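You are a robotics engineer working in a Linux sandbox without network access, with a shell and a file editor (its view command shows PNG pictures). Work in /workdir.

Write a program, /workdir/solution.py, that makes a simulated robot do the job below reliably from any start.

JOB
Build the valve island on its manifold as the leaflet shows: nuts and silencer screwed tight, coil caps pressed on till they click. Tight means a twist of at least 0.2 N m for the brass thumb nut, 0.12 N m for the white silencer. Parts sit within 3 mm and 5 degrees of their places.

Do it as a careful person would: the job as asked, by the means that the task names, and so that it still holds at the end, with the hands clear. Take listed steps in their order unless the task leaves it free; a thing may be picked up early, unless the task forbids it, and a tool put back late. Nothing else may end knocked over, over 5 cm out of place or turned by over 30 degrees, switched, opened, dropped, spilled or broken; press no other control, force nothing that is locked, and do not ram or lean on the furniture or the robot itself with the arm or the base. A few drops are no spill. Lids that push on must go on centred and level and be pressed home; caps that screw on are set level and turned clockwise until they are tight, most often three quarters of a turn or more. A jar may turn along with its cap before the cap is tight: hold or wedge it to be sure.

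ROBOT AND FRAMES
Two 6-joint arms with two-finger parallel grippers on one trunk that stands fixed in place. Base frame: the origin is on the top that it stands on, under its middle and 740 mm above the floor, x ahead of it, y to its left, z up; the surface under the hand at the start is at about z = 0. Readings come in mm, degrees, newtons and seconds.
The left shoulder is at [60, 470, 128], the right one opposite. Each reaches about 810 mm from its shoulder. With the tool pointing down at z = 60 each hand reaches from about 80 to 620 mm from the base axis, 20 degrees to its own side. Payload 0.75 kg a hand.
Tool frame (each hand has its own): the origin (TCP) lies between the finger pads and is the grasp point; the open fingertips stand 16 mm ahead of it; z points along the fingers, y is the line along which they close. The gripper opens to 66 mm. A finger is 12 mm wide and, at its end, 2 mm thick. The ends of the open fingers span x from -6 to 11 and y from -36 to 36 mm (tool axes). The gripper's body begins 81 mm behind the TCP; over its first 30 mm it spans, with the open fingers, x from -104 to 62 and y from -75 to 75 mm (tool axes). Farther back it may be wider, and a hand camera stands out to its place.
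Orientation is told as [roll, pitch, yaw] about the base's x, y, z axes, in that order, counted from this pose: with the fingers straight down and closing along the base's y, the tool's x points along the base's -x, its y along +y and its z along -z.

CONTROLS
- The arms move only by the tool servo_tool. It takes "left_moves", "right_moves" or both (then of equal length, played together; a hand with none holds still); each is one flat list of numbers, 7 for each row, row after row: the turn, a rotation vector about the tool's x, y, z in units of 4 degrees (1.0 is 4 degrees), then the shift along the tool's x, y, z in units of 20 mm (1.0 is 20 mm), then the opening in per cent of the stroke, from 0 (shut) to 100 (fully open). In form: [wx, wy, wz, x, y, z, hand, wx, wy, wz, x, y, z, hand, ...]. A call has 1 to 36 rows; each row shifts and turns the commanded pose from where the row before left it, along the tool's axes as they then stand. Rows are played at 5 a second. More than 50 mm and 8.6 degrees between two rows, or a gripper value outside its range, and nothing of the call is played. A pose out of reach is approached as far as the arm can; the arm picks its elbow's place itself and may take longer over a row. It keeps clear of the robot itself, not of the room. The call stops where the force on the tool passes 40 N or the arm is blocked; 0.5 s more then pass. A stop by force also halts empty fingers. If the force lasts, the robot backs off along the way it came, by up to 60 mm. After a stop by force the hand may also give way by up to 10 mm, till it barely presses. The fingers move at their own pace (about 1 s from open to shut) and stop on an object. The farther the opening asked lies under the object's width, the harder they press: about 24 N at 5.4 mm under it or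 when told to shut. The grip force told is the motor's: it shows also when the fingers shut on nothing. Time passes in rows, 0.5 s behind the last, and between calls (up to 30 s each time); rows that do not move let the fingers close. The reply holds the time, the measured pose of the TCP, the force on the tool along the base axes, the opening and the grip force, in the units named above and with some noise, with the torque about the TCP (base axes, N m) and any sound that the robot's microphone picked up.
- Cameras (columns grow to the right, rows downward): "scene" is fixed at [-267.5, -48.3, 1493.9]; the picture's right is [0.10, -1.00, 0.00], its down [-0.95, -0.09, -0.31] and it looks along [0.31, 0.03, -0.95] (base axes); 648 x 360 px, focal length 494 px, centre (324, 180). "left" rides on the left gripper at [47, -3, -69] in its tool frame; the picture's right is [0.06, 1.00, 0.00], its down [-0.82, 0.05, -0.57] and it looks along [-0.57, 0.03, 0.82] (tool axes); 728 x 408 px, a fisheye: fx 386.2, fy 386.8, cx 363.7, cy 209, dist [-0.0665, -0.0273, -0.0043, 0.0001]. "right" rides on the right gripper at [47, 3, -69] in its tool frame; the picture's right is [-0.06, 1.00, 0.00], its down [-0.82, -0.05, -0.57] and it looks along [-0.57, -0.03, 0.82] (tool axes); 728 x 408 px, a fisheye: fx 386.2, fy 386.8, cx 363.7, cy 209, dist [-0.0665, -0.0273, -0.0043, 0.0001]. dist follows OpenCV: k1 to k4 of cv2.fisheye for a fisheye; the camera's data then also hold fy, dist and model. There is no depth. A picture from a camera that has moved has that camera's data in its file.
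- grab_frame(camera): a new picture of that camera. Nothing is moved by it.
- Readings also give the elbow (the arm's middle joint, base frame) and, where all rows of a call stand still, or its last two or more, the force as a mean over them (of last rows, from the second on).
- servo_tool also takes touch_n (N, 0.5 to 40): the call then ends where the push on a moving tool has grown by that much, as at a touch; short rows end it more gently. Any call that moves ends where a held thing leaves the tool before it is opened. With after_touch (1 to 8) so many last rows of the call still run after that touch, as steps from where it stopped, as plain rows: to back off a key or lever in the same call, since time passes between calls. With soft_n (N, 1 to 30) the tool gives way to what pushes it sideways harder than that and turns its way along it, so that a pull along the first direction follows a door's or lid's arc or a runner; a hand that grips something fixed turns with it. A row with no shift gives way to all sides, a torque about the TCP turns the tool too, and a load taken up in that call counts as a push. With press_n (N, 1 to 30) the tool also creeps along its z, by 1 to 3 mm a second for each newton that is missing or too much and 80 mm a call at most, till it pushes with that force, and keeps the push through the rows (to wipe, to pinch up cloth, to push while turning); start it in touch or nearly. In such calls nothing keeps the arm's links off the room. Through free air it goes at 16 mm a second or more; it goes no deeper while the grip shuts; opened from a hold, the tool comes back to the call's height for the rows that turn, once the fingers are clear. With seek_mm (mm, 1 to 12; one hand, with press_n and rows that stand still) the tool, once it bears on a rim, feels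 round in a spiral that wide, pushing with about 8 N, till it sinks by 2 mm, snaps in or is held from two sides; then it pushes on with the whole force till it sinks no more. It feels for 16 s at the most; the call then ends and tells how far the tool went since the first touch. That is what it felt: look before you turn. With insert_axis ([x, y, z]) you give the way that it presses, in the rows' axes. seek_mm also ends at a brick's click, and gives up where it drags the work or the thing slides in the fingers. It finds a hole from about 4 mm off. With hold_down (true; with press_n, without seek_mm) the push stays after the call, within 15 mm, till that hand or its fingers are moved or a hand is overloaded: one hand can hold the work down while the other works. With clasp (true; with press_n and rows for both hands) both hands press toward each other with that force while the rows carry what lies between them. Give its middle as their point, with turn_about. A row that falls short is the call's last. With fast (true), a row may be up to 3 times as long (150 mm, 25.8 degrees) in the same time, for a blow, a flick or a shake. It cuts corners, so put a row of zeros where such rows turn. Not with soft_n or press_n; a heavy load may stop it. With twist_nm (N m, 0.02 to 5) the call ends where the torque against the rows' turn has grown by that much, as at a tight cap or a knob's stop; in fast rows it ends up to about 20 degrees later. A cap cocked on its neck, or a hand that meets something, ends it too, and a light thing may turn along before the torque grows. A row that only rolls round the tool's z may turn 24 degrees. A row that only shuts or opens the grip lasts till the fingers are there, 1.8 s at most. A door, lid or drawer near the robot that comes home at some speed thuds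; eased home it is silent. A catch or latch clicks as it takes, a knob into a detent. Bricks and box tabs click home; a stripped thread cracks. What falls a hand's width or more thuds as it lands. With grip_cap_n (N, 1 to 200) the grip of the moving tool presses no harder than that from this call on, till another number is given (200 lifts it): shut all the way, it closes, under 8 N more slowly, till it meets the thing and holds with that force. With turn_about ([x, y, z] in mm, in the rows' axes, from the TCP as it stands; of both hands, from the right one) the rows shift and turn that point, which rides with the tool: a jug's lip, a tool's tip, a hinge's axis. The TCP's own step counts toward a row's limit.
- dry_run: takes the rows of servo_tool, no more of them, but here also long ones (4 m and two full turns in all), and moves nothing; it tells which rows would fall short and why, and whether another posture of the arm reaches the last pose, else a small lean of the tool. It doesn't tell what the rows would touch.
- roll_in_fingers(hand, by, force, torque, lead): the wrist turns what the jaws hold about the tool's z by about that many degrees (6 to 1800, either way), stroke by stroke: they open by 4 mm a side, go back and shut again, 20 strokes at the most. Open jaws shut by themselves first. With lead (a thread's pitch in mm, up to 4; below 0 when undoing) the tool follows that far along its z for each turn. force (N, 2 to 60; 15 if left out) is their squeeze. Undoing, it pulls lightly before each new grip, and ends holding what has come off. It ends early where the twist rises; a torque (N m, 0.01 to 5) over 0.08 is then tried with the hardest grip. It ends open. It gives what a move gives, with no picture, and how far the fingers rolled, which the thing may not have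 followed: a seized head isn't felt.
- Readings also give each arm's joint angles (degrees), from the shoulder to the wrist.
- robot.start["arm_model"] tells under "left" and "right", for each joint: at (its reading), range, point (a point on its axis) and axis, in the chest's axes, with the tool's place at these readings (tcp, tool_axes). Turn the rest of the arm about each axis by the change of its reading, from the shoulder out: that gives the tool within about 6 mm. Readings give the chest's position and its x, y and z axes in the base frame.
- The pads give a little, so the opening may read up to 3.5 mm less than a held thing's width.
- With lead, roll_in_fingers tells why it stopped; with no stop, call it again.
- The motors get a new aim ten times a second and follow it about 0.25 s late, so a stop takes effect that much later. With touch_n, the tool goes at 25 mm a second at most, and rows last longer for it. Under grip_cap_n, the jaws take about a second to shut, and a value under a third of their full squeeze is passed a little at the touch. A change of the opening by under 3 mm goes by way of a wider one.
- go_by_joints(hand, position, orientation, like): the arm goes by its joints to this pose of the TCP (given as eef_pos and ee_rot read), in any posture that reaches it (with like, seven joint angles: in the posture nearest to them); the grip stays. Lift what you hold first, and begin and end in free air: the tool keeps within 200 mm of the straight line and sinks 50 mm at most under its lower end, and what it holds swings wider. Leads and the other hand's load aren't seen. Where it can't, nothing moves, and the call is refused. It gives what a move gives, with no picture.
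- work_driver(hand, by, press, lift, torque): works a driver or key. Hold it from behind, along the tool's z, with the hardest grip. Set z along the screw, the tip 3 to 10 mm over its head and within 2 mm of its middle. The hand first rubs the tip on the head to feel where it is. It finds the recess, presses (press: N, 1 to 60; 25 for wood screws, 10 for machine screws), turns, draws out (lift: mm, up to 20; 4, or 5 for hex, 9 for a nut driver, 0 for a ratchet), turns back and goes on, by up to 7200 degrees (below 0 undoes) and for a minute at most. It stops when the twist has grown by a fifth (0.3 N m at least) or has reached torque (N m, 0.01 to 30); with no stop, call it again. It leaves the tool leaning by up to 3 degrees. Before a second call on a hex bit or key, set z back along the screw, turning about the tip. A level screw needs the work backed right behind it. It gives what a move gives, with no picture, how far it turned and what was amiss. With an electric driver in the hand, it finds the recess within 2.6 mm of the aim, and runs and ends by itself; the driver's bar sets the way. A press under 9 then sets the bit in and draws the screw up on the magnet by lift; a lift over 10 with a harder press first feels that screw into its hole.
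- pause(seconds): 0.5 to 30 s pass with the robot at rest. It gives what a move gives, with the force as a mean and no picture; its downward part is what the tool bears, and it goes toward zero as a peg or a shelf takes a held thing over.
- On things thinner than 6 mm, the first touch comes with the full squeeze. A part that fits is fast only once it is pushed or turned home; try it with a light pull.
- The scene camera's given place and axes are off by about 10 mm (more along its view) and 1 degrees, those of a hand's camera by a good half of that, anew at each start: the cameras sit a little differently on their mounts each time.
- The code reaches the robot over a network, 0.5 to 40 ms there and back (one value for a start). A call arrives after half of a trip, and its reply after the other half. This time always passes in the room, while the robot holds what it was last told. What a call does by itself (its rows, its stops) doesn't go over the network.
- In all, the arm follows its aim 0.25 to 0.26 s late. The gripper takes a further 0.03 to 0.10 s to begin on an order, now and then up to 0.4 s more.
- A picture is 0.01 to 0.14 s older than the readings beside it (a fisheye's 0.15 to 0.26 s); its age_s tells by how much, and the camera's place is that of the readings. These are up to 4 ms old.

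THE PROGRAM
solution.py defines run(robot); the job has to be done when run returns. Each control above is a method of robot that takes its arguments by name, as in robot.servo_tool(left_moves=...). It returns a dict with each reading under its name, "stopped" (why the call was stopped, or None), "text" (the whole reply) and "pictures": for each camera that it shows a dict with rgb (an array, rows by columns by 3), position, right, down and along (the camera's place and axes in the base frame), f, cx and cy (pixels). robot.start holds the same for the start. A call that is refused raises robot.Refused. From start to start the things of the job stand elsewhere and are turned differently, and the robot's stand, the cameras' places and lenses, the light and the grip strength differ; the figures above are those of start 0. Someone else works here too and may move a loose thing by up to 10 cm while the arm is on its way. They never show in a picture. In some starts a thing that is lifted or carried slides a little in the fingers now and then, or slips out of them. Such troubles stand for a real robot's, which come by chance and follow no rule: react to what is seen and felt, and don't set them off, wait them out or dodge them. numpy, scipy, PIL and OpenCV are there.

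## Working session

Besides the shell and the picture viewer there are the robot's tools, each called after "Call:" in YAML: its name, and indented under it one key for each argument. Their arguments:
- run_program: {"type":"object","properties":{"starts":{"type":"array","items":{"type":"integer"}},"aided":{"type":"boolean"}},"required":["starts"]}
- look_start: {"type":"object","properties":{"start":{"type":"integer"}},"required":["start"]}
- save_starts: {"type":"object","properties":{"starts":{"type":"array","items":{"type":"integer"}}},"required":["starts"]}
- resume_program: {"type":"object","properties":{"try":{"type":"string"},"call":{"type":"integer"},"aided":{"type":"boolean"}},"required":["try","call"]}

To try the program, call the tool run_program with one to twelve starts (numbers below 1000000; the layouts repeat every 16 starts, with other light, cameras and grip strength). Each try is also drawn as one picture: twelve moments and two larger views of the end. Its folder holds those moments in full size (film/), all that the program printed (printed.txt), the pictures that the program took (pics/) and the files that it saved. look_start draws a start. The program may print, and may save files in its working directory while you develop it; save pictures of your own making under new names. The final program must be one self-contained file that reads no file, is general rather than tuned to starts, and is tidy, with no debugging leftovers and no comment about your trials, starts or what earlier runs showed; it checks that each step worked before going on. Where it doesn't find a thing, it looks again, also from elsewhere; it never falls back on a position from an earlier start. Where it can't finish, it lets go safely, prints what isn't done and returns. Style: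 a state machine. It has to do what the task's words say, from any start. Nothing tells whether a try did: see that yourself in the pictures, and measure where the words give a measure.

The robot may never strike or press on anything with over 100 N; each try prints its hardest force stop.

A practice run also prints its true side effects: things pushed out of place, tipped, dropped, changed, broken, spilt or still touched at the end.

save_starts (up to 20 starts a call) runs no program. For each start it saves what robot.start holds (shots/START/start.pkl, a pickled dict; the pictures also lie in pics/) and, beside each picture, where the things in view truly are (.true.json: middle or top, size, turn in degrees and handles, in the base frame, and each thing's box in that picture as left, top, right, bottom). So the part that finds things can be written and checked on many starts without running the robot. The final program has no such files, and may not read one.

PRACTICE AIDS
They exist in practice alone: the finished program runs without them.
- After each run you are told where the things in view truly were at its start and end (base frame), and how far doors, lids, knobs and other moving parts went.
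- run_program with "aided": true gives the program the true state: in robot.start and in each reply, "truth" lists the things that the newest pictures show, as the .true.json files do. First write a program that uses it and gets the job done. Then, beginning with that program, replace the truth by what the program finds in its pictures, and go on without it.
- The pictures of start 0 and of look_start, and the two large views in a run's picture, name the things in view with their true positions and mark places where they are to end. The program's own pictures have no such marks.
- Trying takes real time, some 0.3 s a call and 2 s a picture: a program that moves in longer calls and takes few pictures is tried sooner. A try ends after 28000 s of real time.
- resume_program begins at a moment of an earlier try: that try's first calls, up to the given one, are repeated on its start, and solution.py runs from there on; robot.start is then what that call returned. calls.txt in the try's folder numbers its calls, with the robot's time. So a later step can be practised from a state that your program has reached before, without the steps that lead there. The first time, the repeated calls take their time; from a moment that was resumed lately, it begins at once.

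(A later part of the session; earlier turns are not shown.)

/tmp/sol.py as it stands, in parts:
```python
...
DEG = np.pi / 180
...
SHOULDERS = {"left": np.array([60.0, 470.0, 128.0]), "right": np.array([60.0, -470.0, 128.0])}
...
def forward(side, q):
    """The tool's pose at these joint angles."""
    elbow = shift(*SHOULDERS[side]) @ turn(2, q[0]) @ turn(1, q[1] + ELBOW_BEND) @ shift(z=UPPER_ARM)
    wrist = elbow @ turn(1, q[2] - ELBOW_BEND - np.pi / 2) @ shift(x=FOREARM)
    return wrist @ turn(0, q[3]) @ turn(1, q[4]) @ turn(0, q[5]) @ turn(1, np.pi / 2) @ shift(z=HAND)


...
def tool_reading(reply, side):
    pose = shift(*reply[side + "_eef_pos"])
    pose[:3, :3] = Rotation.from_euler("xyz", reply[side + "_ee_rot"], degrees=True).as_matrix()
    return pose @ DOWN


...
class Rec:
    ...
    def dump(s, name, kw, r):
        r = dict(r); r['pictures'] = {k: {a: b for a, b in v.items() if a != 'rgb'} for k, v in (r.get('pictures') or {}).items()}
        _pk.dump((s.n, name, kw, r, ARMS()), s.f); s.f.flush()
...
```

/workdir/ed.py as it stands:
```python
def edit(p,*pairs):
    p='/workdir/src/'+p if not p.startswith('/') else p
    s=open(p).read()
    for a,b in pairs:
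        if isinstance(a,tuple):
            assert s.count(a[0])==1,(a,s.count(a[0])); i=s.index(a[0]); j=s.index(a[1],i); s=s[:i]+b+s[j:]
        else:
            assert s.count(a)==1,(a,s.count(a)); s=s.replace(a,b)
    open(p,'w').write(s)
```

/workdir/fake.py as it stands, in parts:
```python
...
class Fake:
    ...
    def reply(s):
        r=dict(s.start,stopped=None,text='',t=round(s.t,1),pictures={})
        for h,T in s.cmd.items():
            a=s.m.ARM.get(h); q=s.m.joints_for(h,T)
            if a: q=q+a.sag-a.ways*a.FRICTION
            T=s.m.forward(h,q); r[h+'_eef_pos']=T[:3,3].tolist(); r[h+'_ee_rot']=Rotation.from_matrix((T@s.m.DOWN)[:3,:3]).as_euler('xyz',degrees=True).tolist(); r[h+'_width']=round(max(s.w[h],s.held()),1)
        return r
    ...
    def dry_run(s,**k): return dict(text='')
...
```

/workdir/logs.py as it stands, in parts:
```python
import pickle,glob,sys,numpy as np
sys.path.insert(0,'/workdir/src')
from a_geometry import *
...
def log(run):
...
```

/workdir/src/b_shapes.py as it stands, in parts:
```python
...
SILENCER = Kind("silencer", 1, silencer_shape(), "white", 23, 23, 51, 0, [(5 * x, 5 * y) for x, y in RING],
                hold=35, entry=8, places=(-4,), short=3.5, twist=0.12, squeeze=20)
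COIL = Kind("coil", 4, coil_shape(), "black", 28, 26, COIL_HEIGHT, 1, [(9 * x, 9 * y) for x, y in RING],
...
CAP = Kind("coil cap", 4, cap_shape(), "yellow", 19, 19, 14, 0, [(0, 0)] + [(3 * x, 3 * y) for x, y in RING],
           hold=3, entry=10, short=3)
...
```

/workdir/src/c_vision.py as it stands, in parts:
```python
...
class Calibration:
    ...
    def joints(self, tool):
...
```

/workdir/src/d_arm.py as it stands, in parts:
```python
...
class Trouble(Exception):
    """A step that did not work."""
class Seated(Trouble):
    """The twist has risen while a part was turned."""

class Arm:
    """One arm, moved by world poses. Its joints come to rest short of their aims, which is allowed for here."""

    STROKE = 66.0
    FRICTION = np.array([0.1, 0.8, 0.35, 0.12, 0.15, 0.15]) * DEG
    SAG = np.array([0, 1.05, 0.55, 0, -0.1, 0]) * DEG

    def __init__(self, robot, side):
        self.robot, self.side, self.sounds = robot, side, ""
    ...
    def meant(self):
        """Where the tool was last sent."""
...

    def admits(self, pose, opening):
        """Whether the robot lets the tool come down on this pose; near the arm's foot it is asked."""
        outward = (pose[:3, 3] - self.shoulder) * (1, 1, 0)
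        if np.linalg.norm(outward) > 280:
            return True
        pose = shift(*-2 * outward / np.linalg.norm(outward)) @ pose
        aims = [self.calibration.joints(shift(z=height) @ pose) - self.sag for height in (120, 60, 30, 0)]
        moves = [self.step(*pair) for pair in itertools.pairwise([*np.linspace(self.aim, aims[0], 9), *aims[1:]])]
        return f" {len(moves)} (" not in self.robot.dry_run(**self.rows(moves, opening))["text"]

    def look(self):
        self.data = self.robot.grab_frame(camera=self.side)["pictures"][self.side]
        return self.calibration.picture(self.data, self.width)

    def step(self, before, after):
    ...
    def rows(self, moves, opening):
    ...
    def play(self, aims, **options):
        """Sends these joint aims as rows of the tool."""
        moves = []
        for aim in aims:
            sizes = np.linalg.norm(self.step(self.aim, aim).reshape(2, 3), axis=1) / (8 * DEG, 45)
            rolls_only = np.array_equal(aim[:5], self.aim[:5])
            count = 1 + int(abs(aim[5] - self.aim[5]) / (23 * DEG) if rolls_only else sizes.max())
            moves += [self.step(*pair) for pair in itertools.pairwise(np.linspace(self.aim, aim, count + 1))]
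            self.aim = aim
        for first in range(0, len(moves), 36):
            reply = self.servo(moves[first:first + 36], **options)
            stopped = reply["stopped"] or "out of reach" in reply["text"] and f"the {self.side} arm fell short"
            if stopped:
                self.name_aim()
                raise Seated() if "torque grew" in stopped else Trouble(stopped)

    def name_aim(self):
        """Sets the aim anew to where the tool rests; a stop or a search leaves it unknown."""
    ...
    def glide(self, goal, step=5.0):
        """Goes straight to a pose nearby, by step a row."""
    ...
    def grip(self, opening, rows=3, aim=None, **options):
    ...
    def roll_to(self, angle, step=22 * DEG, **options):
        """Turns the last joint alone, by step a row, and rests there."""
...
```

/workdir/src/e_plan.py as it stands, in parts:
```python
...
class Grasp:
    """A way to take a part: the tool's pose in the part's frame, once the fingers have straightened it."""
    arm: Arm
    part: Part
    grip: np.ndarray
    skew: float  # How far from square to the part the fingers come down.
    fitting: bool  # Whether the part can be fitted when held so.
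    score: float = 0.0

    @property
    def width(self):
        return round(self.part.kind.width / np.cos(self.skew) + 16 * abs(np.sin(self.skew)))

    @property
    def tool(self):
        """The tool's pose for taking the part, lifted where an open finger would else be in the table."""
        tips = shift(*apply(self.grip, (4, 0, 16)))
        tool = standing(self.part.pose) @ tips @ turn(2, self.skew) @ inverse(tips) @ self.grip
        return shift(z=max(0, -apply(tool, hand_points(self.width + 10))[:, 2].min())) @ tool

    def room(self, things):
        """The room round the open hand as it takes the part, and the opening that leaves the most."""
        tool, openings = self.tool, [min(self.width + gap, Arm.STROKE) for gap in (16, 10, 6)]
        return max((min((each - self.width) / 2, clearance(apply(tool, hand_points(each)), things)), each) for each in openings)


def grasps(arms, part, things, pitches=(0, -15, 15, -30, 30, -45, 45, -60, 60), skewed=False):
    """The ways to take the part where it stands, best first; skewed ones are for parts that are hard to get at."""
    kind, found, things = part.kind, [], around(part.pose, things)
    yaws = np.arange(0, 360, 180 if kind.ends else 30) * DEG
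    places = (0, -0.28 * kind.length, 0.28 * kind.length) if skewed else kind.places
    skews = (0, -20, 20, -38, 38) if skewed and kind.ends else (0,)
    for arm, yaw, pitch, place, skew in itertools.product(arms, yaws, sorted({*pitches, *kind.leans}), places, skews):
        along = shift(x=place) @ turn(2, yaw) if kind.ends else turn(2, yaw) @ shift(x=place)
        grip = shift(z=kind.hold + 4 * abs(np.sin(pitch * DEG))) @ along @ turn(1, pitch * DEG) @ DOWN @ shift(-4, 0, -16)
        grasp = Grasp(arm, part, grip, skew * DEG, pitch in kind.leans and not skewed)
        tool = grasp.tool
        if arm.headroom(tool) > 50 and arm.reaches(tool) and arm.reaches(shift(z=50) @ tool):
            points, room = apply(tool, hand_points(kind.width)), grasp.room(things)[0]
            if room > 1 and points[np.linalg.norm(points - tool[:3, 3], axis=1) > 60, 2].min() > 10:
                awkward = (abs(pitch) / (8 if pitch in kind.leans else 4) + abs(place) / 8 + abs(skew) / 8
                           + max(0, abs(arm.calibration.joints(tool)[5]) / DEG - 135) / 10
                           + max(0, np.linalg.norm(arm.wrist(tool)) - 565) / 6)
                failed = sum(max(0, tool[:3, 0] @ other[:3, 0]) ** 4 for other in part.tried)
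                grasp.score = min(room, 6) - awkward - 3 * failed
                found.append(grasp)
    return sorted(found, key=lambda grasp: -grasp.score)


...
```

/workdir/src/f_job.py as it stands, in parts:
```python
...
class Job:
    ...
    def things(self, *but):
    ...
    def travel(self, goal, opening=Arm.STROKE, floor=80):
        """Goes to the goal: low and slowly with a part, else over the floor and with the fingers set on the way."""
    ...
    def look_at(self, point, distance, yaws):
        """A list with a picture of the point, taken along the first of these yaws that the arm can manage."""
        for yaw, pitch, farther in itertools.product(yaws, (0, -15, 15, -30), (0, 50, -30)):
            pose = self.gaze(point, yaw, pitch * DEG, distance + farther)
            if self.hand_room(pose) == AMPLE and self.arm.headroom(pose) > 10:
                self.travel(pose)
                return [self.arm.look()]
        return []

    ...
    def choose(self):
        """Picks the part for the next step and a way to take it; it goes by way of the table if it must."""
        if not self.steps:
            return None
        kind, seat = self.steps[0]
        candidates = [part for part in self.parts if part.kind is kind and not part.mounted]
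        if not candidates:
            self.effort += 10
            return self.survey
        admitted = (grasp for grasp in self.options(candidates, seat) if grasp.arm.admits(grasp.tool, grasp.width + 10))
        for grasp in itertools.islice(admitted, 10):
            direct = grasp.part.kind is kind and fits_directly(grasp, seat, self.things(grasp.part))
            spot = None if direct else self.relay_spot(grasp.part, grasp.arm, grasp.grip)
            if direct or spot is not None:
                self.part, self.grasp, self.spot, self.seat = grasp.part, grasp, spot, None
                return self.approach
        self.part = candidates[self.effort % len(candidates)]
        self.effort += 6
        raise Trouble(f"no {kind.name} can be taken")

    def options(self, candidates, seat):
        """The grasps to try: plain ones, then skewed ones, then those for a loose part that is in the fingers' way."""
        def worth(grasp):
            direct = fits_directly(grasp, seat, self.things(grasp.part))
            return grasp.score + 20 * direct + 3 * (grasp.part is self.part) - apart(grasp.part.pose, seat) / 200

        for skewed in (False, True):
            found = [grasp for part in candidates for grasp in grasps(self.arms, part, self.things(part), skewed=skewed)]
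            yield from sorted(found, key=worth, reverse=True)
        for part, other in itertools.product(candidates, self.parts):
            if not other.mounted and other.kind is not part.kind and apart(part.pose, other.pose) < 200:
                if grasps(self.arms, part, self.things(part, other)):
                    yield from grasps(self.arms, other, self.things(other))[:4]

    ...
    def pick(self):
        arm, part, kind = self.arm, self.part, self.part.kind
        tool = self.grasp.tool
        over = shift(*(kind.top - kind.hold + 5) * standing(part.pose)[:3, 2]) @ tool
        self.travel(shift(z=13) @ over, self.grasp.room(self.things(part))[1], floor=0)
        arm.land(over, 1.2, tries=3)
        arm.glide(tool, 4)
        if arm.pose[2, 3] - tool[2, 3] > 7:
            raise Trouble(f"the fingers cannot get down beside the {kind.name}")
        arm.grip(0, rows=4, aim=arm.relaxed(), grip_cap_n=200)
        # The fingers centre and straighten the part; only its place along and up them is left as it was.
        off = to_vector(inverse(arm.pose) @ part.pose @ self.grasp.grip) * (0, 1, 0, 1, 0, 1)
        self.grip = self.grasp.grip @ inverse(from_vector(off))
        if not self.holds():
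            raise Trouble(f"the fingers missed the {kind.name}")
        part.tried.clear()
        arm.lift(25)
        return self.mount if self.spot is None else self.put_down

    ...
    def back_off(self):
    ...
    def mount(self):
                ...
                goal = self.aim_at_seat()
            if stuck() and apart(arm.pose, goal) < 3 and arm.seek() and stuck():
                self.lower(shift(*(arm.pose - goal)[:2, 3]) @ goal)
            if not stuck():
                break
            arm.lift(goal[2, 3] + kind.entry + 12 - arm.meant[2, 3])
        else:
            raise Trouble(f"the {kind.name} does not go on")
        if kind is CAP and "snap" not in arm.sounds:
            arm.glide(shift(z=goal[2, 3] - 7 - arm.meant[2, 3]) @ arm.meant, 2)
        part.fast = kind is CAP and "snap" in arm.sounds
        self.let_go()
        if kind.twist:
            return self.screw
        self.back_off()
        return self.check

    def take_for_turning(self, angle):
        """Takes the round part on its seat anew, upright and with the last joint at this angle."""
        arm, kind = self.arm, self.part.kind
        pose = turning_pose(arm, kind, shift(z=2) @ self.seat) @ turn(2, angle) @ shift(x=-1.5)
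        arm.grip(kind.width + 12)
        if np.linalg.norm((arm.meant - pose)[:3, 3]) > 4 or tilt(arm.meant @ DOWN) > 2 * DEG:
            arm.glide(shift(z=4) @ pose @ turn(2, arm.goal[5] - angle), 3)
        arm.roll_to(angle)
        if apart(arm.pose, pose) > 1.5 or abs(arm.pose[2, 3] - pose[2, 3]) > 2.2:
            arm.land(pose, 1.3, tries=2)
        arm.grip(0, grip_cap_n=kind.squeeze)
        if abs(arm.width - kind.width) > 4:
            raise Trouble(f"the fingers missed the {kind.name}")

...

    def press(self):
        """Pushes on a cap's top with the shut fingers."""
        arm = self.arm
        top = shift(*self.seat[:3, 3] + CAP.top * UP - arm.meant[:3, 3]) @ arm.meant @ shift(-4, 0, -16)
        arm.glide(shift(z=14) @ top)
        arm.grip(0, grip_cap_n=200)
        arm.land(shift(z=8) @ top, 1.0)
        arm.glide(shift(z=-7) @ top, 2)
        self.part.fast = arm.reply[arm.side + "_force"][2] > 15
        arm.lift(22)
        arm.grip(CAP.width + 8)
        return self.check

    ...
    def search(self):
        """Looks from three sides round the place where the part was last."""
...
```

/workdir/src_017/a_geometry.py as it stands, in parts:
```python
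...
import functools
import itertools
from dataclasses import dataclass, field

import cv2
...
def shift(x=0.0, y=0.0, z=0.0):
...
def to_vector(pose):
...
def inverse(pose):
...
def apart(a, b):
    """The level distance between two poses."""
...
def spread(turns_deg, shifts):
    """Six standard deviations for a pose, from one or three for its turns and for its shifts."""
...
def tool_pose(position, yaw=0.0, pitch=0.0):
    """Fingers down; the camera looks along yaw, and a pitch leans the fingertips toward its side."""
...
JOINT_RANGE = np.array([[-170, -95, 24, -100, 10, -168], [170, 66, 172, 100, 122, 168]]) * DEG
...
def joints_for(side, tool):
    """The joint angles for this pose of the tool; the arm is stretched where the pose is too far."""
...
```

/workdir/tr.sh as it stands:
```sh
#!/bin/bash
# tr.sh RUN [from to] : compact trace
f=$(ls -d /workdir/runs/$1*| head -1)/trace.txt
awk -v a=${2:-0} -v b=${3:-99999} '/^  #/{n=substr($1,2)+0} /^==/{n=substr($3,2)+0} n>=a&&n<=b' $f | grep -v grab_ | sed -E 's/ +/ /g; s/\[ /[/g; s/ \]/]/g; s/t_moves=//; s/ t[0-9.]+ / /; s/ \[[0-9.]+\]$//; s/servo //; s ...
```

View /workdir/v/a.png

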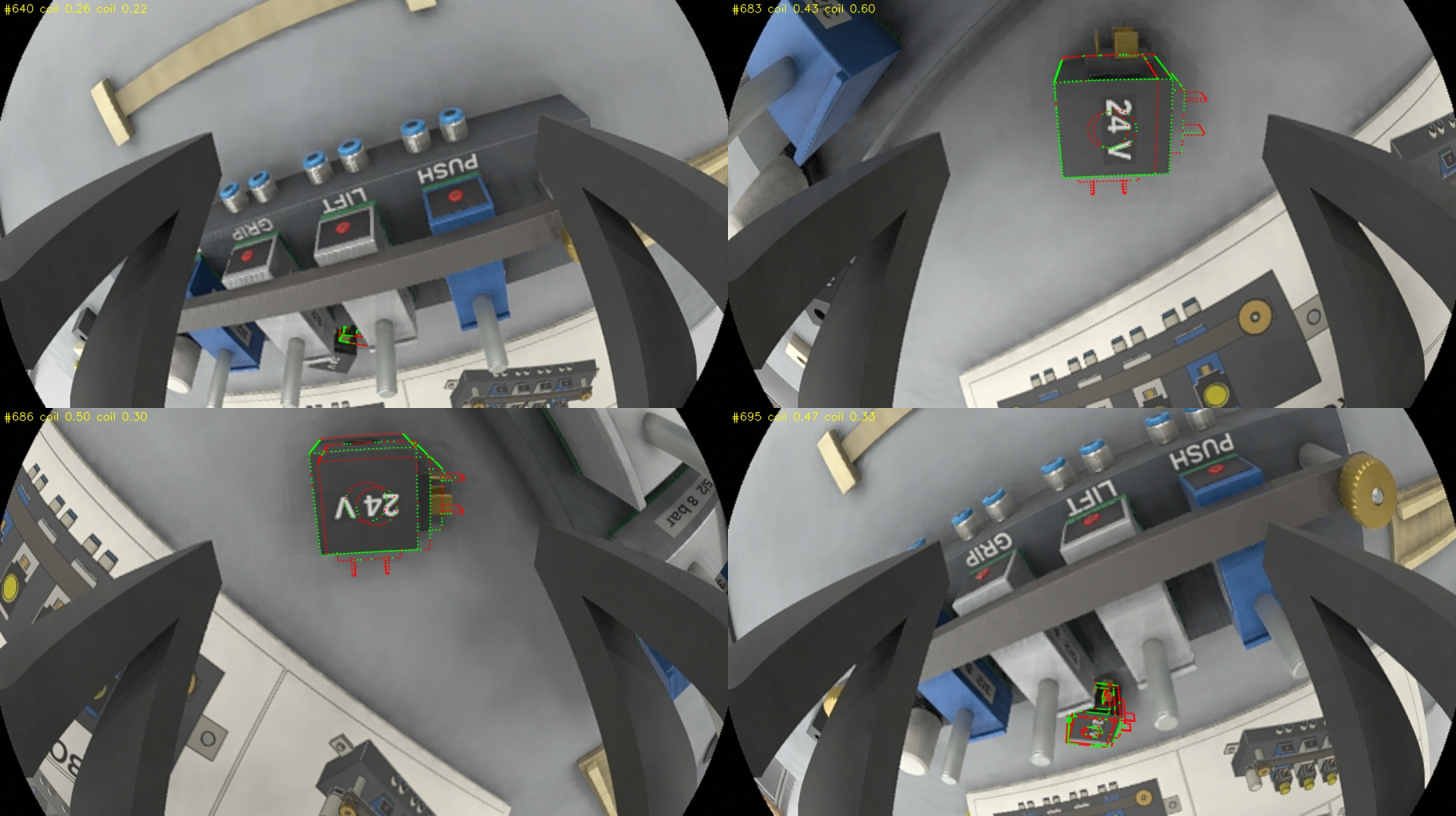

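```bash
cd /workdir; cat > t23.py <<'EOF'
from logs import *
import re
for run in sorted(glob.glob(f'runs/{sys.argv[1]}*')):
    run=run.split('/')[-1]
    for n,name,kw,r,A in log(run):
        if name=='servo_tool' and 'out of reach' in r.get('text',''):
            h='left' if 'left_moves' in kw else 'right'; T=forward(h,A[h]['goal']); Tm=tool_reading(r,h); o=T[:2,3]-SHOULDERS[h][:2]
            print(run[4:],n,len(kw[h+'_moves'])//7,'r',np.hypot(*o).round(),'z',T[2,3].round(),'zm',Tm[2,3].round(),'q',(A[h]['goal']/DEG).round(),'w',r[h+'_width'],[l for l in r['text'].split('\n') if 'reach' in l][0][:230])
EOF
python3 t23.py 020; W=200 ./tr.sh 020_start22 673 686 | grep -v " fit" | cut -c1-170
```

```text
start16 285 4 r 160.0 z 58.0 zm 70.0 q [-88. -29. 152.  -0.  57.  70.] w 36.0 left hand out of reach, approached as far as the arm can: row 3 (row 3: the arm would meet the robot's body; short by 13.0 mm and 0.0 degrees)
start18 253 6 r 162.0 z 27.0 zm 37.0 q [-13. -16. 151. -15.  55. -32.] w 41.5 left hand out of reach, approached as far as the arm can: row 4 (row 4: the arm would meet the robot's body; short by 4.0 mm and 0.0 degrees)
start22 683 7 r 135.0 z 27.0 zm 31.0 q [ 52. -16. 151.   0.  60.  13.] w 59.1 right hand out of reach, approached as far as the arm can: row 6 (row 6: the arm would meet the robot's body; short by 3.0 mm and 0.0 degrees)
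start22 701 7 r 135.0 z 27.0 zm 32.0 q [ 52. -16. 151.   0.  60.  13.] w 59.1 right hand out of reach, approached as far as the arm can: row 6 (row 6: the arm would meet the robot's body; short by 3.0 mm and 0.0 degrees)
start22 706 10 r 167.0 z 107.0 zm 107.0 q [116. -33. 144.  -3.  69. 133.] w 66.0 right hand out of reach, approached as far as the arm can: row 7 (row 7: the arm would meet the robot's body; short by 22.0 mm and 6.0 degrees)
start22 733 7 r 135.0 z 27.0 zm 32.0 q [ 52. -16. 151.   0.  60.  13.] w 58.9 right hand out of reach, approached as far as the arm can: row 6 (row 6: the arm would meet the robot's body; short by 4.0 mm and 0.0 degrees)
start22 748 6 r 134.0 z 62.0 zm 94.0 q [ 52. -23. 148.   0.  69.  14.] w 59.2 right hand out of reach, approached as far as the arm can: row 3 (row 3: the arm would meet the robot's body; short by 4.0 mm and 0.0 degrees)
start22 775 7 r 135.0 z 27.0 zm 31.0 q [ 52. -16. 151.   0.  60.  13.] w 59.1 right hand out of reach, approached as far as the arm can: row 6 (row 6: the arm would meet the robot's body; short by 4.0 mm and 0.0 degrees)
start22 873 7 r 135.0 z 27.0 zm 33.0 q [ 52. -16. 151.   0.  60.  13.] w 59.0 right hand out of reach, approached as far as the arm can: row 6 (row 6: the arm would meet the robot's body; short by 3.0 mm and 0.0 degrees)
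start22 878 10 r 167.0 z 107.0 zm 106.0 q [116. -33. 144.  -3.  69. 133.] w 66.3 right hand out of reach, approached as far as the arm can: row 7 (row 7: the arm would meet the robot's body; short by 23.0 mm and 7.0 degrees)
start23 480 21 r 383.0 z 51.0 zm 165.0 q [ 93.  14. 107.   3.  60. -59.] w 34.6 right hand out of reach, approached as far as the arm can: row 13 (row 13: the arm would meet the robot's body; short by 8.0 mm and 0.0 degrees)
== choose @673 coil[17. -72.] part 
 #674 dry_r r 11 ['every row is in reach']
== approach @674 coil[17. -72.] part [-247.52 -411.24 0.45 -179.79]
 #675 l 2 [17.7 -25.9 132.8] e[0.3 -1.7 1.9] w34.0 g0.0 F[-0.2, 0.0, -3.1] T-0.02
 #676 l 16 [-97.9 370.7 278.3] e[1.1 1.1 8.4] w66.4 g0.0 F[0.0, -0.8, -2.6] T0.01
 #677 r 2 [-98.4 -463.4 271.8] e[0.5 -1.8 -0.2] w66.4 g0.0 F[0.1, 0.0, -1.3] T0.02
 #678 r 13 [-221.8 -396.7 93.6] e[1.4 1.6 1.4] w66.4 g0.0 F[0.6, 2.2, 1.9] T0.00
== pick @679 coil[17. -72.] part [-248.32 -410.89 0.77 -179.9]
 #680 r 2 [-223.1 -398.2 107.4] e[0.2 0. 2.6] w66.4 g0.0 F[-0.5, 0.3, -3.4] T-0.01
 #681 r 6 [-234.4 -405.1 64.7] e[-0.2 0.9 0.5] w59.1 g0.0 F[0.0, 0.5, 2.4] T0.02
 #682 r 8 [-233.3 -405.9 51.9] e[0.8 0.1 0.7] w59.1 g0.0 F[0.5, 0.4, 2.7] T-0.01
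 landed [-234.18 -405.94 51.22] [-0.02 -0.02 0.05 -0.55 -0.51 -0.85] sag [-0.04 0.91 0.47 0.04 -0.24 -0.11]
 #683 r 7 [-233.8 -406. 33.5] e[0.4 -0.1 4.3] w59.1 g0.1 F[-0.2, 0.1, 2.5] T0.04 ["right hand out of reach, approached as far as the arm can: row 6 (row 6: the arm would 
 #684 go_by r [-233.4 -405.9 34.1] e[0.4 0.1 0.6] w59.1 g0.0 F[1.2, 1.5, -3.9] T-0.01
!! pick Trouble('the right arm fell short')
== recover @684 coil[17. -72.] part [-248.32 -410.89 0.77 -179.9]
 #685 r 3 [-233.4 -406.1 34.3] e[0.4 -0.1 0.8] w65.9 g0.0 F[0.6, 0.4, -2.2] T0.01
 #686 r 8 [-233.9 -405.2 76.] e[-0. 0.7 2.5] w65.9 g0.1 F[0.6, 0.6, -4.4] T-0.03
== search @686 coil[17. -72.] part [-248.32 -410.89 0.77 -179.9]
```

```bash
cd /workdir; for s in 16 18 19 21 22 23; do echo -n "$s: "; awk '/^== /{st=$2} st=="tighten" && /cap_n/' runs/020_start$s/trace.txt | grep -o " [lr] .*w[0-9.]* g[0-9.]*" | awk '{printf "%s %s %s; ", $1,$(NF-1),$NF}'; echo; done; W=150 ./tr.sh 020_start16 452 468 | grep -v " fit"
```

```text
16: l w23.8 g24.9; r w24.7 g24.9; r w21.2 g18.6; 
18: l w24.1 g33.0; r w24.3 g33.4; r w21.7 g18.0; 
19: l w24.2 g33.2; r w24.3 g33.0; r w21.9 g19.6; 
21: l w24.3 g32.9; r w24.4 g33.3; r w21.8 g19.1; 
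22: l w24.0 g32.9; r w24.3 g32.9; r w21.8 g17.8; 
23: l w24.4 g21.7; r w24.4 g22.3; r w21.4 g22.2; 
 #452 go_by l [-21.5 120.9 90.5] e[0. -0.1 0.] w24.3 g25.0 F[2.1, -4.9, 0.4] T0.00
== tighten @452 brass nut[-22. 120.] part [-21.73 120.37 71.75 -150.53]
 #453 l 3 [-21.9 120.6 90.3] e[-0.4 -0.4 -0.2] w37.4 g0.2 F[2.3, -5.5, 1.6] T-0.07
 #454 l 3 [-22. 120.7 90.2] e[-0.5 -0.3 -0.3] w37.4 g0.0 F[1.8, -4.5, 0.4] T-0.04
 #455 l 3 p_cap_n=200.0 [-21.6 120.8 90.2] e[-0.1 -0.2 -0.3] w23.8 g24.9 F[3.2, -5.4, 0.3] T0.00
 #456 l 3 [-21.6 120.8 90.2] e[-0.1 -0.2 -0.3] w23.8 g24.8 F[1.2, -5.7, 0.2] T0.21
 #457 l 3 [-21.7 120.6 90.2] e[-0.2 -0.4 -0.3] w24.4 g25.1 F[1.1, -4.6, 0.8] T0.24
 #458 l 3 [-21.9 120.5 90.2] e[-0.4 -0.5 -0.3] w24.4 g24.9 F[2.0, -5.0, 0.1] T0.22
 #459 l 3 [-22.1 120.3 90.2] e[-0.6 -0.7 -0.3] w24.5 g25.5 F[2.1, -5.3, -0.1] T0.27
 #460 l 3 [-22.6 119.9 90.1] e[-1.1 -1.1 -0.4] w24.4 g24.9 F[1.5, -4.5, -0.5] T0.26
 #461 l 3 [-23.3 119.7 90.1] e[-1.8 -1.3 -0.3] w24.9 g25.1 F[1.6, -6.0, -0.1] T0.26
 #462 l 3 [-24. 119.5 90.2] e[-2.5 -1.5 -0.2] w24.9 g24.8 F[0.5, -2.4, -0.2] T0.17
 #463 l 3 [-24.9 119.6 90.1] e[-3.4 -1.4 -0.3] w24.7 g25.4 F[0.6, -5.0, 0.4] T0.12
 #464 l 3 [-25.8 119.6 90.3] e[-4.3 -1.4 -0.1] w23.9 g25.1 F[0.5, -3.1, 0.4] T0.10
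 #465 l 3 [-26.4 119.5 90.2] e[-4.9 -1.5 -0.2] w24.0 g25.5 F[-1.1, -0.5, 0.7] T0.20
 #466 l 3 [-27.2 119.7 90.2] e[-5.7 -1.3 -0.2] w23.9 g24.7 F[-3.0, -0.4, 0.2] T0.18
 #467 l 3 [-23.3 121.5 90.3] e[-1.8 0.5 -0.1] w37.0 g0.1 F[0.1, 0.7, -0.9] T0.05
 #468 l 5 [-22.5 122.2 113.8] e[-1.1 1.2 0.4] w37.0 g0.0 F[0.1, -1.2, -3.0] T0.01
== check @468 brass nut[-22. 120.] part [-21.73 120.37 71.75 -150.53]
```

```bash
cd /workdir; cp -r src src_020; python3 - <<'EOF'
from ed import edit
edit('d_arm.py',
('''class Arm:''','''class FellShort(Trouble):
    """The robot has kept the arm from a pose."""


class Arm:'''),
(('    def admits(self','    def look(self)'),'''    def admits(self, pose, margin):
        """Asks the robot whether the tool may come down on this pose, moved by the margin toward the nearest of its posts."""
        ways = [(post - pose[:3, 3]) * (1, 1, 0) for post in (self.shoulder, self.calibration.base[:3, 3])]
        way = min(ways, key=np.linalg.norm)
        pose = shift(*margin * way / np.linalg.norm(way)) @ pose
        aims = [self.calibration.joints(shift(z=height) @ pose) - self.sag for height in (120, 80, 50, 25, 0)]
        moves = [self.step(*pair) for pair in itertools.pairwise([*np.linspace(self.aim, aims[0], 9), *aims[1:]])]
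        return f" {len(moves)} (" not in self.robot.dry_run(**self.rows(moves, self.opening))["text"]

'''),
('''            stopped = reply["stopped"] or "out of reach" in reply["text"] and f"the {self.side} arm fell short"
            if stopped:
                self.name_aim()
                raise Seated() if "torque grew" in stopped else Trouble(stopped)
''','''            if reply["stopped"]:
                self.name_aim()
                raise Seated() if "torque grew" in reply["stopped"] else Trouble(reply["stopped"])
            if "out of reach" in reply["text"]:
                self.name_aim()
                raise FellShort(f"the {self.side} arm fell short")
'''),
('''    @property
    def shoulder''','''    @property
    def push(self):
        """The force with which the tool presses down."""
        return self.reply[self.side + "_force"][2]

    @property
    def shoulder'''))
edit('a_geometry.py',("import itertools\n","import itertools\nfrom contextlib import suppress\n"))
edit('b_shapes.py',("squeeze=20","squeeze=24"))
edit('e_plan.py',
("        grip = shift(z=kind.hold + 4 * abs(np.sin(pitch * DEG))) @ along","        grip = shift(z=hold + 4 * abs(np.sin(pitch * DEG))) @ along"),
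("    skews = (0, -20, 20, -38, 38) if skewed and kind.ends else (0,)\n","    skews = (0, -20, 20, -38, 38) if skewed and kind.ends else (0,)\n    hold = max(kind.hold, kind.top - 10) if skewed else kind.hold\n"))
edit('f_job.py',
('''                self.travel(pose)
                return [self.arm.look()]
''','''                with suppress(Trouble):
                    self.travel(pose)
                    return [self.arm.look()]
'''),
('''        admitted = (grasp for grasp in self.options(candidates, seat) if grasp.arm.admits(grasp.tool, grasp.width + 10))
        for grasp in itertools.islice(admitted, 10):''','''        for grasp in itertools.islice(self.options(candidates, seat), 10):'''),
('''        for skewed in (False, True):
            found = [grasp for part in candidates for grasp in grasps(self.arms, part, self.things(part), skewed=skewed)]
            yield from sorted(found, key=worth, reverse=True)
''','''        for skewed, margin in ((False, 6), (True, 6), (True, 1), (True, -3)):
            found = [grasp for part in candidates for grasp in grasps(self.arms, part, self.things(part), skewed=skewed)]
            yield from (grasp for grasp in sorted(found, key=worth, reverse=True) if grasp.arm.admits(grasp.tool, margin))
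'''),
('''        arm.glide(tool, 4)
        if arm.pose[2, 3] - tool[2, 3] > 7:''','''        with suppress(FellShort):
            arm.glide(tool, 4)
        if arm.pose[2, 3] - tool[2, 3] > 7:'''),
('''        if kind is CAP and "snap" not in arm.sounds:
            arm.glide(shift(z=goal[2, 3] - 7 - arm.meant[2, 3]) @ arm.meant, 2)
        part.fast = kind is CAP and "snap" in arm.sounds
''','''        part.fast = kind is CAP and self.push_home(12)
'''),
('''    def take_for_turning''','''    def push_home(self, force):
        """Pushes down step by step, up to that force; tells whether the cap has clicked."""
        arm = self.arm
        for _ in range(6):
            if "snap" not in arm.sounds and arm.push < force:
                arm.glide(shift(z=-4) @ arm.meant, 2)
        return "snap" in arm.sounds

    def take_for_turning'''),
(('        arm, kind = self.arm, self.part.kind\n        self.take_for_turning(np.clip','    def press(self)'),'''        arm, kind, twist = self.arm, self.part.kind, 0.0
        ample = 1.25 * kind.twist + 0.07
        for _ in range(3):
            self.take_for_turning(np.clip(arm.goal[5], -145 * DEG, 90 * DEG))
            start, last = arm.pose, arm.goal[5] + 50 * DEG
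            while twist < ample and arm.goal[5] < last and apart(arm.pose, start) < 4.5:
                arm.roll_to(arm.goal[5] + 3.5 * DEG)
                twist = max(twist, arm.twist)
            if not 0.14 < twist < ample:
                break
        arm.grip(kind.width + 12)
        if twist < kind.twist + 0.05:
            return self.screw
        self.part.fast = True
        self.back_off()
        return self.check

'''),
('''        arm.glide(shift(z=-7) @ top, 2)
        self.part.fast = arm.reply[arm.side + "_force"][2] > 15
''','''        arm.glide(shift(z=-3) @ top, 2)
        self.part.fast = self.push_home(18) or arm.push > 15
'''))
EOF
cat > x_dry.py <<'EOF'
def run(robot):
    import re
    out=[]; rng=np.random.default_rng(1); side='right'; T0=tool_reading(robot.start,side); q0=joints_for(side,T0)
    for k in range(330):
        mast=k%3>0; c=np.array([0,0] if mast else [60,-470]); az=(rng.uniform(-100,20) if mast else rng.uniform(-40,130))*DEG
        z=rng.choice([25,45,70,100,140,190]); yaw=rng.uniform(-180,180)*DEG; pitch=rng.choice([0,0,15,30])*rng.choice([-1,1])*DEG
        P=[tool_pose((c[0]+r*np.cos(az),c[1]+r*np.sin(az),z),yaw,pitch) for r in np.arange(260,20,-10)]
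        q=joints_for(side,P[0])
        if not ((q>JOINT_RANGE[0])&(q<JOINT_RANGE[1])).all(): continue
        W=[forward(side,q0+(q-q0)*s) for s in np.arange(1,7)/7]+P; rows=[]; A=T0
        for B in W: rows+=[*(to_vector(inverse(A)@B)/spread(4,20)),100]; A=B
        try: r=robot.dry_run(**{side+'_moves':[float(v) for v in rows]})
        except robot.Refused as e: continue
        m=re.search(r'row (\d+): ([^;]*); short by ([\d.]+) mm and ([\d.]+)',r['text'])
        if m and int(m[1])>7 and 'body' in m[2]:
            T=W[int(m[1])-1].copy(); T[:2,3]+=float(m[3])*np.array([np.cos(az),np.sin(az)]); out.append((mast,az,z,yaw,pitch,T))
    _pk.dump(out,open('dry.pkl','wb')); print(len(out))
EOF
cat > x_mix.py <<'EOF'
_run1=run
EOF
cat x_dry.py >> x_mix.py; cat >> x_mix.py <<'EOF'
_run2=run
def run(robot): (_run2 if _os.getcwd().endswith('start1') else _run1)(robot)
EOF
python3 build.py extra=x_mix.py only="{4:[8],20:[8],9:[8],25:[8],38:[4,5,6,7,12,13,14,15]}"
```

```text
1886 lines
```

Call:
run_program:
  starts: [38,4,20,9,25,1]
  aided: true

```text
start 38: the program ran to its end; ended at 647 s after 511 calls; force stops 0; side effects: none; picture: runs/021_start38/film.png
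truly, at the start (base frame, mm): green seal plate middle [430.0, 432.0, 16.0], turned -90.0 degrees; blue valve middle [239.0, 354.0, 32.0], turned 56.0 degrees; black coil middle [367.0, -173.0, 15.0], turned -109.0 degrees; green seal plate middle [430.0, 383.0, 16.0], turned -90.0 degrees; silver valve middle [267.0, 442.0, 32.0], turned -9.0 degrees; black coil middle [438.0, -212.0, 15.0], turned -14.0 degrees; green seal plate middle [430.0, 327.0, 16.0], turned -90.0 degrees; silver valve middle [466.0, 172.0, 32.0], turned -18.0 degrees; black coil middle [313.0, -281.0, 15.0], turned 6.0 degrees; green seal plate middle [430.0, 271.0, 16.0], turned -90.0 degrees; blue valve middle [329.0, 293.0, 32.0], turned 105.0 degrees; black coil middle [128.0, -366.0, 15.0], turned 90.0 degrees; clamp bar middle [236.0, 63.0, 12.0], turned -90.0 degrees; yellow coil cap middle [391.0, -357.0, 7.0], turned -106.0 degrees; yellow coil cap middle [240.0, -320.0, 7.0], turned -110.0 degrees; yellow coil cap middle [450.0, 67.0, 7.0], turned -26.0 degrees
truly, at the end (base frame, mm): green seal plate middle [430.0, 432.0, 16.0], turned -90.0 degrees; blue valve middle [370.0, -27.0, 65.0], turned -90.0 degrees; black coil middle [178.0, -10.0, 15.0], turned -90.0 degrees; green seal plate middle [430.0, 383.0, 16.0], turned -90.0 degrees; silver valve middle [370.0, 21.0, 65.0], turned -90.0 degrees; black coil middle [438.0, -212.0, 15.0], turned -14.0 degrees; green seal plate middle [430.0, 327.0, 16.0], turned -90.0 degrees; silver valve middle [370.0, 69.0, 65.0], turned -90.0 degrees; black coil middle [313.0, -281.0, 15.0], turned 6.0 degrees; green seal plate middle [430.0, 271.0, 16.0], turned -90.0 degrees; blue valve middle [370.0, 117.0, 65.0], turned -90.0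 degrees; black coil middle [128.0, -366.0, 15.0], turned 90.0 degrees; clamp bar middle [236.0, 63.0, 12.0], turned -90.0 degrees; yellow coil cap middle [391.0, -357.0, 7.0], turned -106.0 degrees; yellow coil cap middle [240.0, -320.0, 7.0], turned -110.0 degrees; yellow coil cap middle [450.0, 67.0, 7.0], turned -26.0 degrees
Not done: coil, coil, coil, coil
real 785 cpu 86 calls 511

start 4: the program ran to its end; ended at 784 s after 414 calls; force stops 1, the hardest at 47 N; side effects: none; picture: runs/021_start4/film.png
truly, at the start (base frame, mm): green seal plate middle [429.0, 385.0, 16.0], turned -92.0 degrees; blue valve middle [265.0, 428.0, 32.0], turned -127.0 degrees; black coil middle [469.0, -150.0, 15.0], turned -165.0 degrees; green seal plate middle [431.0, 321.0, 16.0], turned -92.0 degrees; silver valve middle [514.0, 379.0, 32.0], turned -154.0 degrees; black coil middle [193.0, -127.0, 15.0], turned -112.0 degrees; green seal plate middle [430.0, 277.0, 16.0], turned -90.0 degrees; silver valve middle [166.0, 157.0, 32.0], turned 24.0 degrees; black coil middle [145.0, -320.0, 15.0], turned -35.0 degrees; green seal plate middle [430.0, 221.0, 16.0], turned -90.0 degrees; blue valve middle [451.0, 45.0, 32.0], turned -96.0 degrees; black coil middle [369.0, -255.0, 15.0], turned -14.0 degrees; clamp bar middle [280.0, -28.0, 8.0], turned -96.0 degrees; yellow coil cap middle [329.0, -340.0, 7.0], turned 5.0 degrees; yellow coil cap middle [396.0, -455.0, 7.0], turned -92.0 degrees; yellow coil cap middle [426.0, -211.0, 7.0], turned 49.0 degrees
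truly, at the end (base frame, mm): green seal plate middle [429.0, 385.0, 16.0], turned -92.0 degrees; blue valve middle [265.0, 428.0, 32.0], turned -127.0 degrees; black coil middle [469.0, -150.0, 15.0], turned -165.0 degrees; green seal plate middle [431.0, 321.0, 16.0], turned -92.0 degrees; silver valve middle [514.0, 379.0, 32.0], turned -154.0 degrees; black coil middle [193.0, -127.0, 15.0], turned -112.0 degrees; green seal plate middle [430.0, 277.0, 16.0], turned -90.0 degrees; silver valve middle [166.0, 157.0, 32.0], turned 24.0 degrees; black coil middle [145.0, -320.0, 15.0], turned -35.0 degrees; green seal plate middle [430.0, 221.0, 16.0], turned -90.0 degrees; blue valve middle [451.0, 45.0, 32.0], turned -96.0 degrees; black coil middle [369.0, -255.0, 15.0], turned -14.0 degrees; clamp bar middle [273.0, -24.0, 8.0], turned -90.0 degrees; yellow coil cap middle [329.0, -340.0, 7.0], turned 5.0 degrees; yellow coil cap middle [396.0, -455.0, 7.0], turned -92.0 degrees; yellow coil cap middle [426.0, -211.0, 7.0], turned 49.0 degrees
Trouble: stopped in row 4 (right hand): the force on the tool passed its limit at 47 N (the readings are from after the stop); the commanded pose is now the measured one
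Trouble: the fingers missed the clamp bar
Trouble: the fingers missed the clamp bar
Trouble: the fingers missed the clamp bar
Trouble: the fingers missed the clamp bar
Not done: clamp bar
real 982 cpu 182 calls 414

start 20: the program ran to its end; ended at 327 s after 186 calls; force stops 0; side effects: none; picture: runs/021_start20/film.png
truly, at the start (base frame, mm): green seal plate middle [429.0, 385.0, 16.0], turned -92.0 degrees; blue valve middle [265.0, 428.0, 32.0], turned -127.0 degrees; black coil middle [469.0, -150.0, 15.0], turned -165.0 degrees; green seal plate middle [431.0, 321.0, 16.0], turned -92.0 degrees; silver valve middle [514.0, 379.0, 32.0], turned -154.0 degrees; black coil middle [193.0, -127.0, 15.0], turned -112.0 degrees; green seal plate middle [430.0, 277.0, 16.0], turned -90.0 degrees; silver valve middle [166.0, 157.0, 32.0], turned 24.0 degrees; black coil middle [145.0, -320.0, 15.0], turned -35.0 degrees; green seal plate middle [430.0, 221.0, 16.0], turned -90.0 degrees; blue valve middle [451.0, 46.0, 32.0], turned -96.0 degrees; black coil middle [369.0, -254.0, 15.0], turned -14.0 degrees; clamp bar middle [280.0, -28.0, 8.0], turned -96.0 degrees; yellow coil cap middle [329.0, -340.0, 7.0], turned 5.0 degrees; yellow coil cap middle [396.0, -454.0, 7.0], turned -92.0 degrees; yellow coil cap middle [426.0, -211.0, 7.0], turned 49.0 degrees
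truly, at the end (base frame, mm): green seal plate middle [429.0, 385.0, 16.0], turned -92.0 degrees; blue valve middle [265.0, 428.0, 32.0], turned -127.0 degrees; black coil middle [469.0, -150.0, 15.0], turned -165.0 degrees; green seal plate middle [431.0, 321.0, 16.0], turned -92.0 degrees; silver valve middle [514.0, 379.0, 32.0], turned -154.0 degrees; black coil middle [193.0, -127.0, 15.0], turned -112.0 degrees; green seal plate middle [430.0, 277.0, 16.0], turned -90.0 degrees; silver valve middle [166.0, 157.0, 32.0], turned 24.0 degrees; black coil middle [145.0, -320.0, 15.0], turned -35.0 degrees; green seal plate middle [430.0, 221.0, 16.0], turned -90.0 degrees; blue valve middle [451.0, 46.0, 32.0], turned -96.0 degrees; black coil middle [369.0, -254.0, 15.0], turned -14.0 degrees; clamp bar middle [348.0, -4.0, 63.0], turned -90.0 degrees; yellow coil cap middle [329.0, -340.0, 7.0], turned 5.0 degrees; yellow coil cap middle [396.0, -454.0, 7.0], turned -92.0 degrees; yellow coil cap middle [426.0, -211.0, 7.0], turned 49.0 degrees
The valve island is built.
real 435 cpu 68 calls 186

start 9: the program ran to its end; ended at 1014 s after 555 calls; force stops 0; side effects: none; picture: runs/021_start9/film.png
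truly, at the start (base frame, mm): green seal plate middle [430.0, 439.0, 16.0], turned -90.0 degrees; blue valve middle [278.0, 309.0, 32.0], turned 174.0 degrees; black coil middle [195.0, -291.0, 15.0], turned -173.0 degrees; green seal plate middle [431.0, 375.0, 16.0], turned -91.0 degrees; silver valve middle [311.0, 477.0, 32.0], turned -133.0 degrees; black coil middle [184.0, -93.0, 15.0], turned 147.0 degrees; green seal plate middle [430.0, 327.0, 16.0], turned -90.0 degrees; silver valve middle [178.0, 162.0, 32.0], turned 115.0 degrees; black coil middle [354.0, -167.0, 15.0], turned -176.0 degrees; green seal plate middle [430.0, 271.0, 16.0], turned -90.0 degrees; blue valve middle [145.0, 258.0, 32.0], turned -5.0 degrees; black coil middle [547.0, -259.0, 15.0], turned 13.0 degrees; clamp bar middle [299.0, -34.0, 4.0], turned -83.0 degrees; yellow coil cap middle [489.0, -408.0, 7.0], turned -12.0 degrees; yellow coil cap middle [562.0, -335.0, 7.0], turned -68.0 degrees; yellow coil cap middle [315.0, 156.0, 7.0], turned -127.0 degrees
truly, at the end (base frame, mm): green seal plate middle [430.0, 439.0, 16.0], turned -90.0 degrees; blue valve middle [278.0, 309.0, 32.0], turned 174.0 degrees; black coil middle [195.0, -291.0, 15.0], turned -173.0 degrees; green seal plate middle [431.0, 375.0, 16.0], turned -91.0 degrees; silver valve middle [311.0, 477.0, 32.0], turned -133.0 degrees; black coil middle [184.0, -93.0, 15.0], turned 147.0 degrees; green seal plate middle [430.0, 327.0, 16.0], turned -90.0 degrees; silver valve middle [178.0, 162.0, 32.0], turned 115.0 degrees; black coil middle [354.0, -167.0, 15.0], turned -176.0 degrees; green seal plate middle [430.0, 271.0, 16.0], turned -90.0 degrees; blue valve middle [145.0, 258.0, 32.0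], turned -5.0 degrees; black coil middle [547.0, -259.0, 15.0], turned 13.0 degrees; clamp bar middle [311.0, -32.0, 4.0], turned -92.0 degrees; yellow coil cap middle [489.0, -408.0, 7.0], turned -12.0 degrees; yellow coil cap middle [562.0, -335.0, 7.0], turned -68.0 degrees; yellow coil cap middle [315.0, 156.0, 7.0], turned -127.0 degrees
Trouble: stopped in row 6 (right hand): the held thing left the tool; the commanded pose is now the measured one
Not done: clamp bar
real 1327 cpu 237 calls 555

start 25: the program ran to its end; ended at 627 s after 330 calls; force stops 1, the hardest at 50 N; side effects: none; picture: runs/021_start25/film.png
truly, at the start (base frame, mm): green seal plate middle [430.0, 439.0, 16.0], turned -90.0 degrees; blue valve middle [278.0, 309.0, 32.0], turned 174.0 degrees; black coil middle [195.0, -291.0, 15.0], turned -173.0 degrees; green seal plate middle [431.0, 375.0, 16.0], turned -91.0 degrees; silver valve middle [311.0, 477.0, 32.0], turned -133.0 degrees; black coil middle [184.0, -93.0, 15.0], turned 147.0 degrees; green seal plate middle [430.0, 327.0, 16.0], turned -90.0 degrees; silver valve middle [178.0, 162.0, 32.0], turned 115.0 degrees; black coil middle [354.0, -167.0, 15.0], turned -176.0 degrees; green seal plate middle [430.0, 271.0, 16.0], turned -90.0 degrees; blue valve middle [145.0, 258.0, 32.0], turned -5.0 degrees; black coil middle [547.0, -259.0, 15.0], turned 13.0 degrees; clamp bar middle [299.0, -34.0, 4.0], turned -83.0 degrees; yellow coil cap middle [489.0, -408.0, 7.0], turned -12.0 degrees; yellow coil cap middle [562.0, -335.0, 7.0], turned -68.0 degrees; yellow coil cap middle [315.0, 156.0, 7.0], turned -127.0 degrees
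truly, at the end (base frame, mm): green seal plate middle [430.0, 439.0, 16.0], turned -90.0 degrees; blue valve middle [278.0, 309.0, 32.0], turned 174.0 degrees; black coil middle [195.0, -291.0, 15.0], turned -173.0 degrees; green seal plate middle [431.0, 375.0, 16.0], turned -91.0 degrees; silver valve middle [311.0, 477.0, 32.0], turned -133.0 degrees; black coil middle [184.0, -93.0, 15.0], turned 147.0 degrees; green seal plate middle [430.0, 327.0, 16.0], turned -90.0 degrees; silver valve middle [178.0, 162.0, 32.0], turned 115.0 degrees; black coil middle [354.0, -167.0, 15.0], turned -176.0 degrees; green seal plate middle [430.0, 271.0, 16.0], turned -90.0 degrees; blue valve middle [145.0, 258.0, 32.0], turned -5.0 degrees; black coil middle [547.0, -259.0, 15.0], turned 13.0 degrees; clamp bar middle [311.0, -35.0, 4.0], turned -93.0 degrees; yellow coil cap middle [489.0, -408.0, 7.0], turned -12.0 degrees; yellow coil cap middle [562.0, -335.0, 7.0], turned -68.0 degrees; yellow coil cap middle [315.0, 156.0, 7.0], turned -127.0 degrees
Trouble: stopped in row 6 (right hand): the held thing left the tool; the commanded pose is now the measured one
Trouble: there is no view of the clamp bar
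Trouble: no clamp bar can be taken
Trouble: there is no view of the clamp bar
Trouble: stopped in row 31 (left hand): the force on the tool passed its limit at 50 N (the readings are from after the stop); the commanded pose is now the measured one
Trouble: no clamp bar can be taken
Trouble: no clamp bar can be taken
Trouble: no clamp bar can be taken
Not done: clamp bar
real 808 cpu 171 calls 330

start 1: the program ran to its end; ended at 14 s after 300 calls; force stops 0; side effects: none; picture: runs/021_start1/film.png
truly, at the start (base frame, mm): green seal plate middle [430.0, 339.0, 16.0], turned -90.0 degrees; blue valve middle [264.0, 356.0, 32.0], turned 154.0 degrees; black coil middle [277.0, -204.0, 15.0], turned 93.0 degrees; green seal plate middle [430.0, 283.0, 16.0], turned -90.0 degrees; silver valve middle [266.0, 248.0, 32.0], turned -13.0 degrees; black coil middle [302.0, -155.0, 15.0], turned 81.0 degrees; green seal plate middle [430.0, 227.0, 16.0], turned -90.0 degrees; silver valve middle [451.0, -25.0, 32.0], turned -92.0 degrees; black coil middle [204.0, -296.0, 15.0], turned 175.0 degrees; green seal plate middle [429.0, 169.0, 16.0], turned -96.0 degrees; blue valve middle [551.0, 291.0, 32.0], turned 122.0 degrees; black coil middle [260.0, -390.0, 15.0], turned -68.0 degrees; clamp bar middle [213.0, -17.0, 4.0], turned -91.0 degrees; yellow coil cap middle [121.0, 7.0, 7.0], turned 137.0 degrees; yellow coil cap middle [164.0, -101.0, 7.0], turned -174.0 degrees; yellow coil cap middle [387.0, -354.0, 7.0], turned 4.0 degrees
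truly, at the end (base frame, mm): green seal plate middle [430.0, 339.0, 16.0], turned -90.0 degrees; blue valve middle [264.0, 356.0, 32.0], turned 154.0 degrees; black coil middle [277.0, -204.0, 15.0], turned 93.0 degrees; green seal plate middle [430.0, 283.0, 16.0], turned -90.0 degrees; silver valve middle [266.0, 248.0, 32.0], turned -13.0 degrees; black coil middle [302.0, -155.0, 15.0], turned 81.0 degrees; green seal plate middle [430.0, 227.0, 16.0], turned -90.0 degrees; silver valve middle [451.0, -25.0, 32.0], turned -92.0 degrees; black coil middle [204.0, -296.0, 15.0], turned 175.0 degrees; green seal plate middle [429.0, 169.0, 16.0], turned -96.0 degrees; blue valve middle [551.0, 291.0, 32.0], turned 122.0 degrees; black coil middle [260.0, -390.0, 15.0], turned -68.0 degrees; clamp bar middle [213.0, -17.0, 4.0], turned -91.0 degrees; yellow coil cap middle [121.0, 7.0, 7.0], turned 137.0 degrees; yellow coil cap middle [164.0, -101.0, 7.0], turned -174.0 degrees; yellow coil cap middle [387.0, -354.0, 7.0], turned 4.0 degrees
259
```

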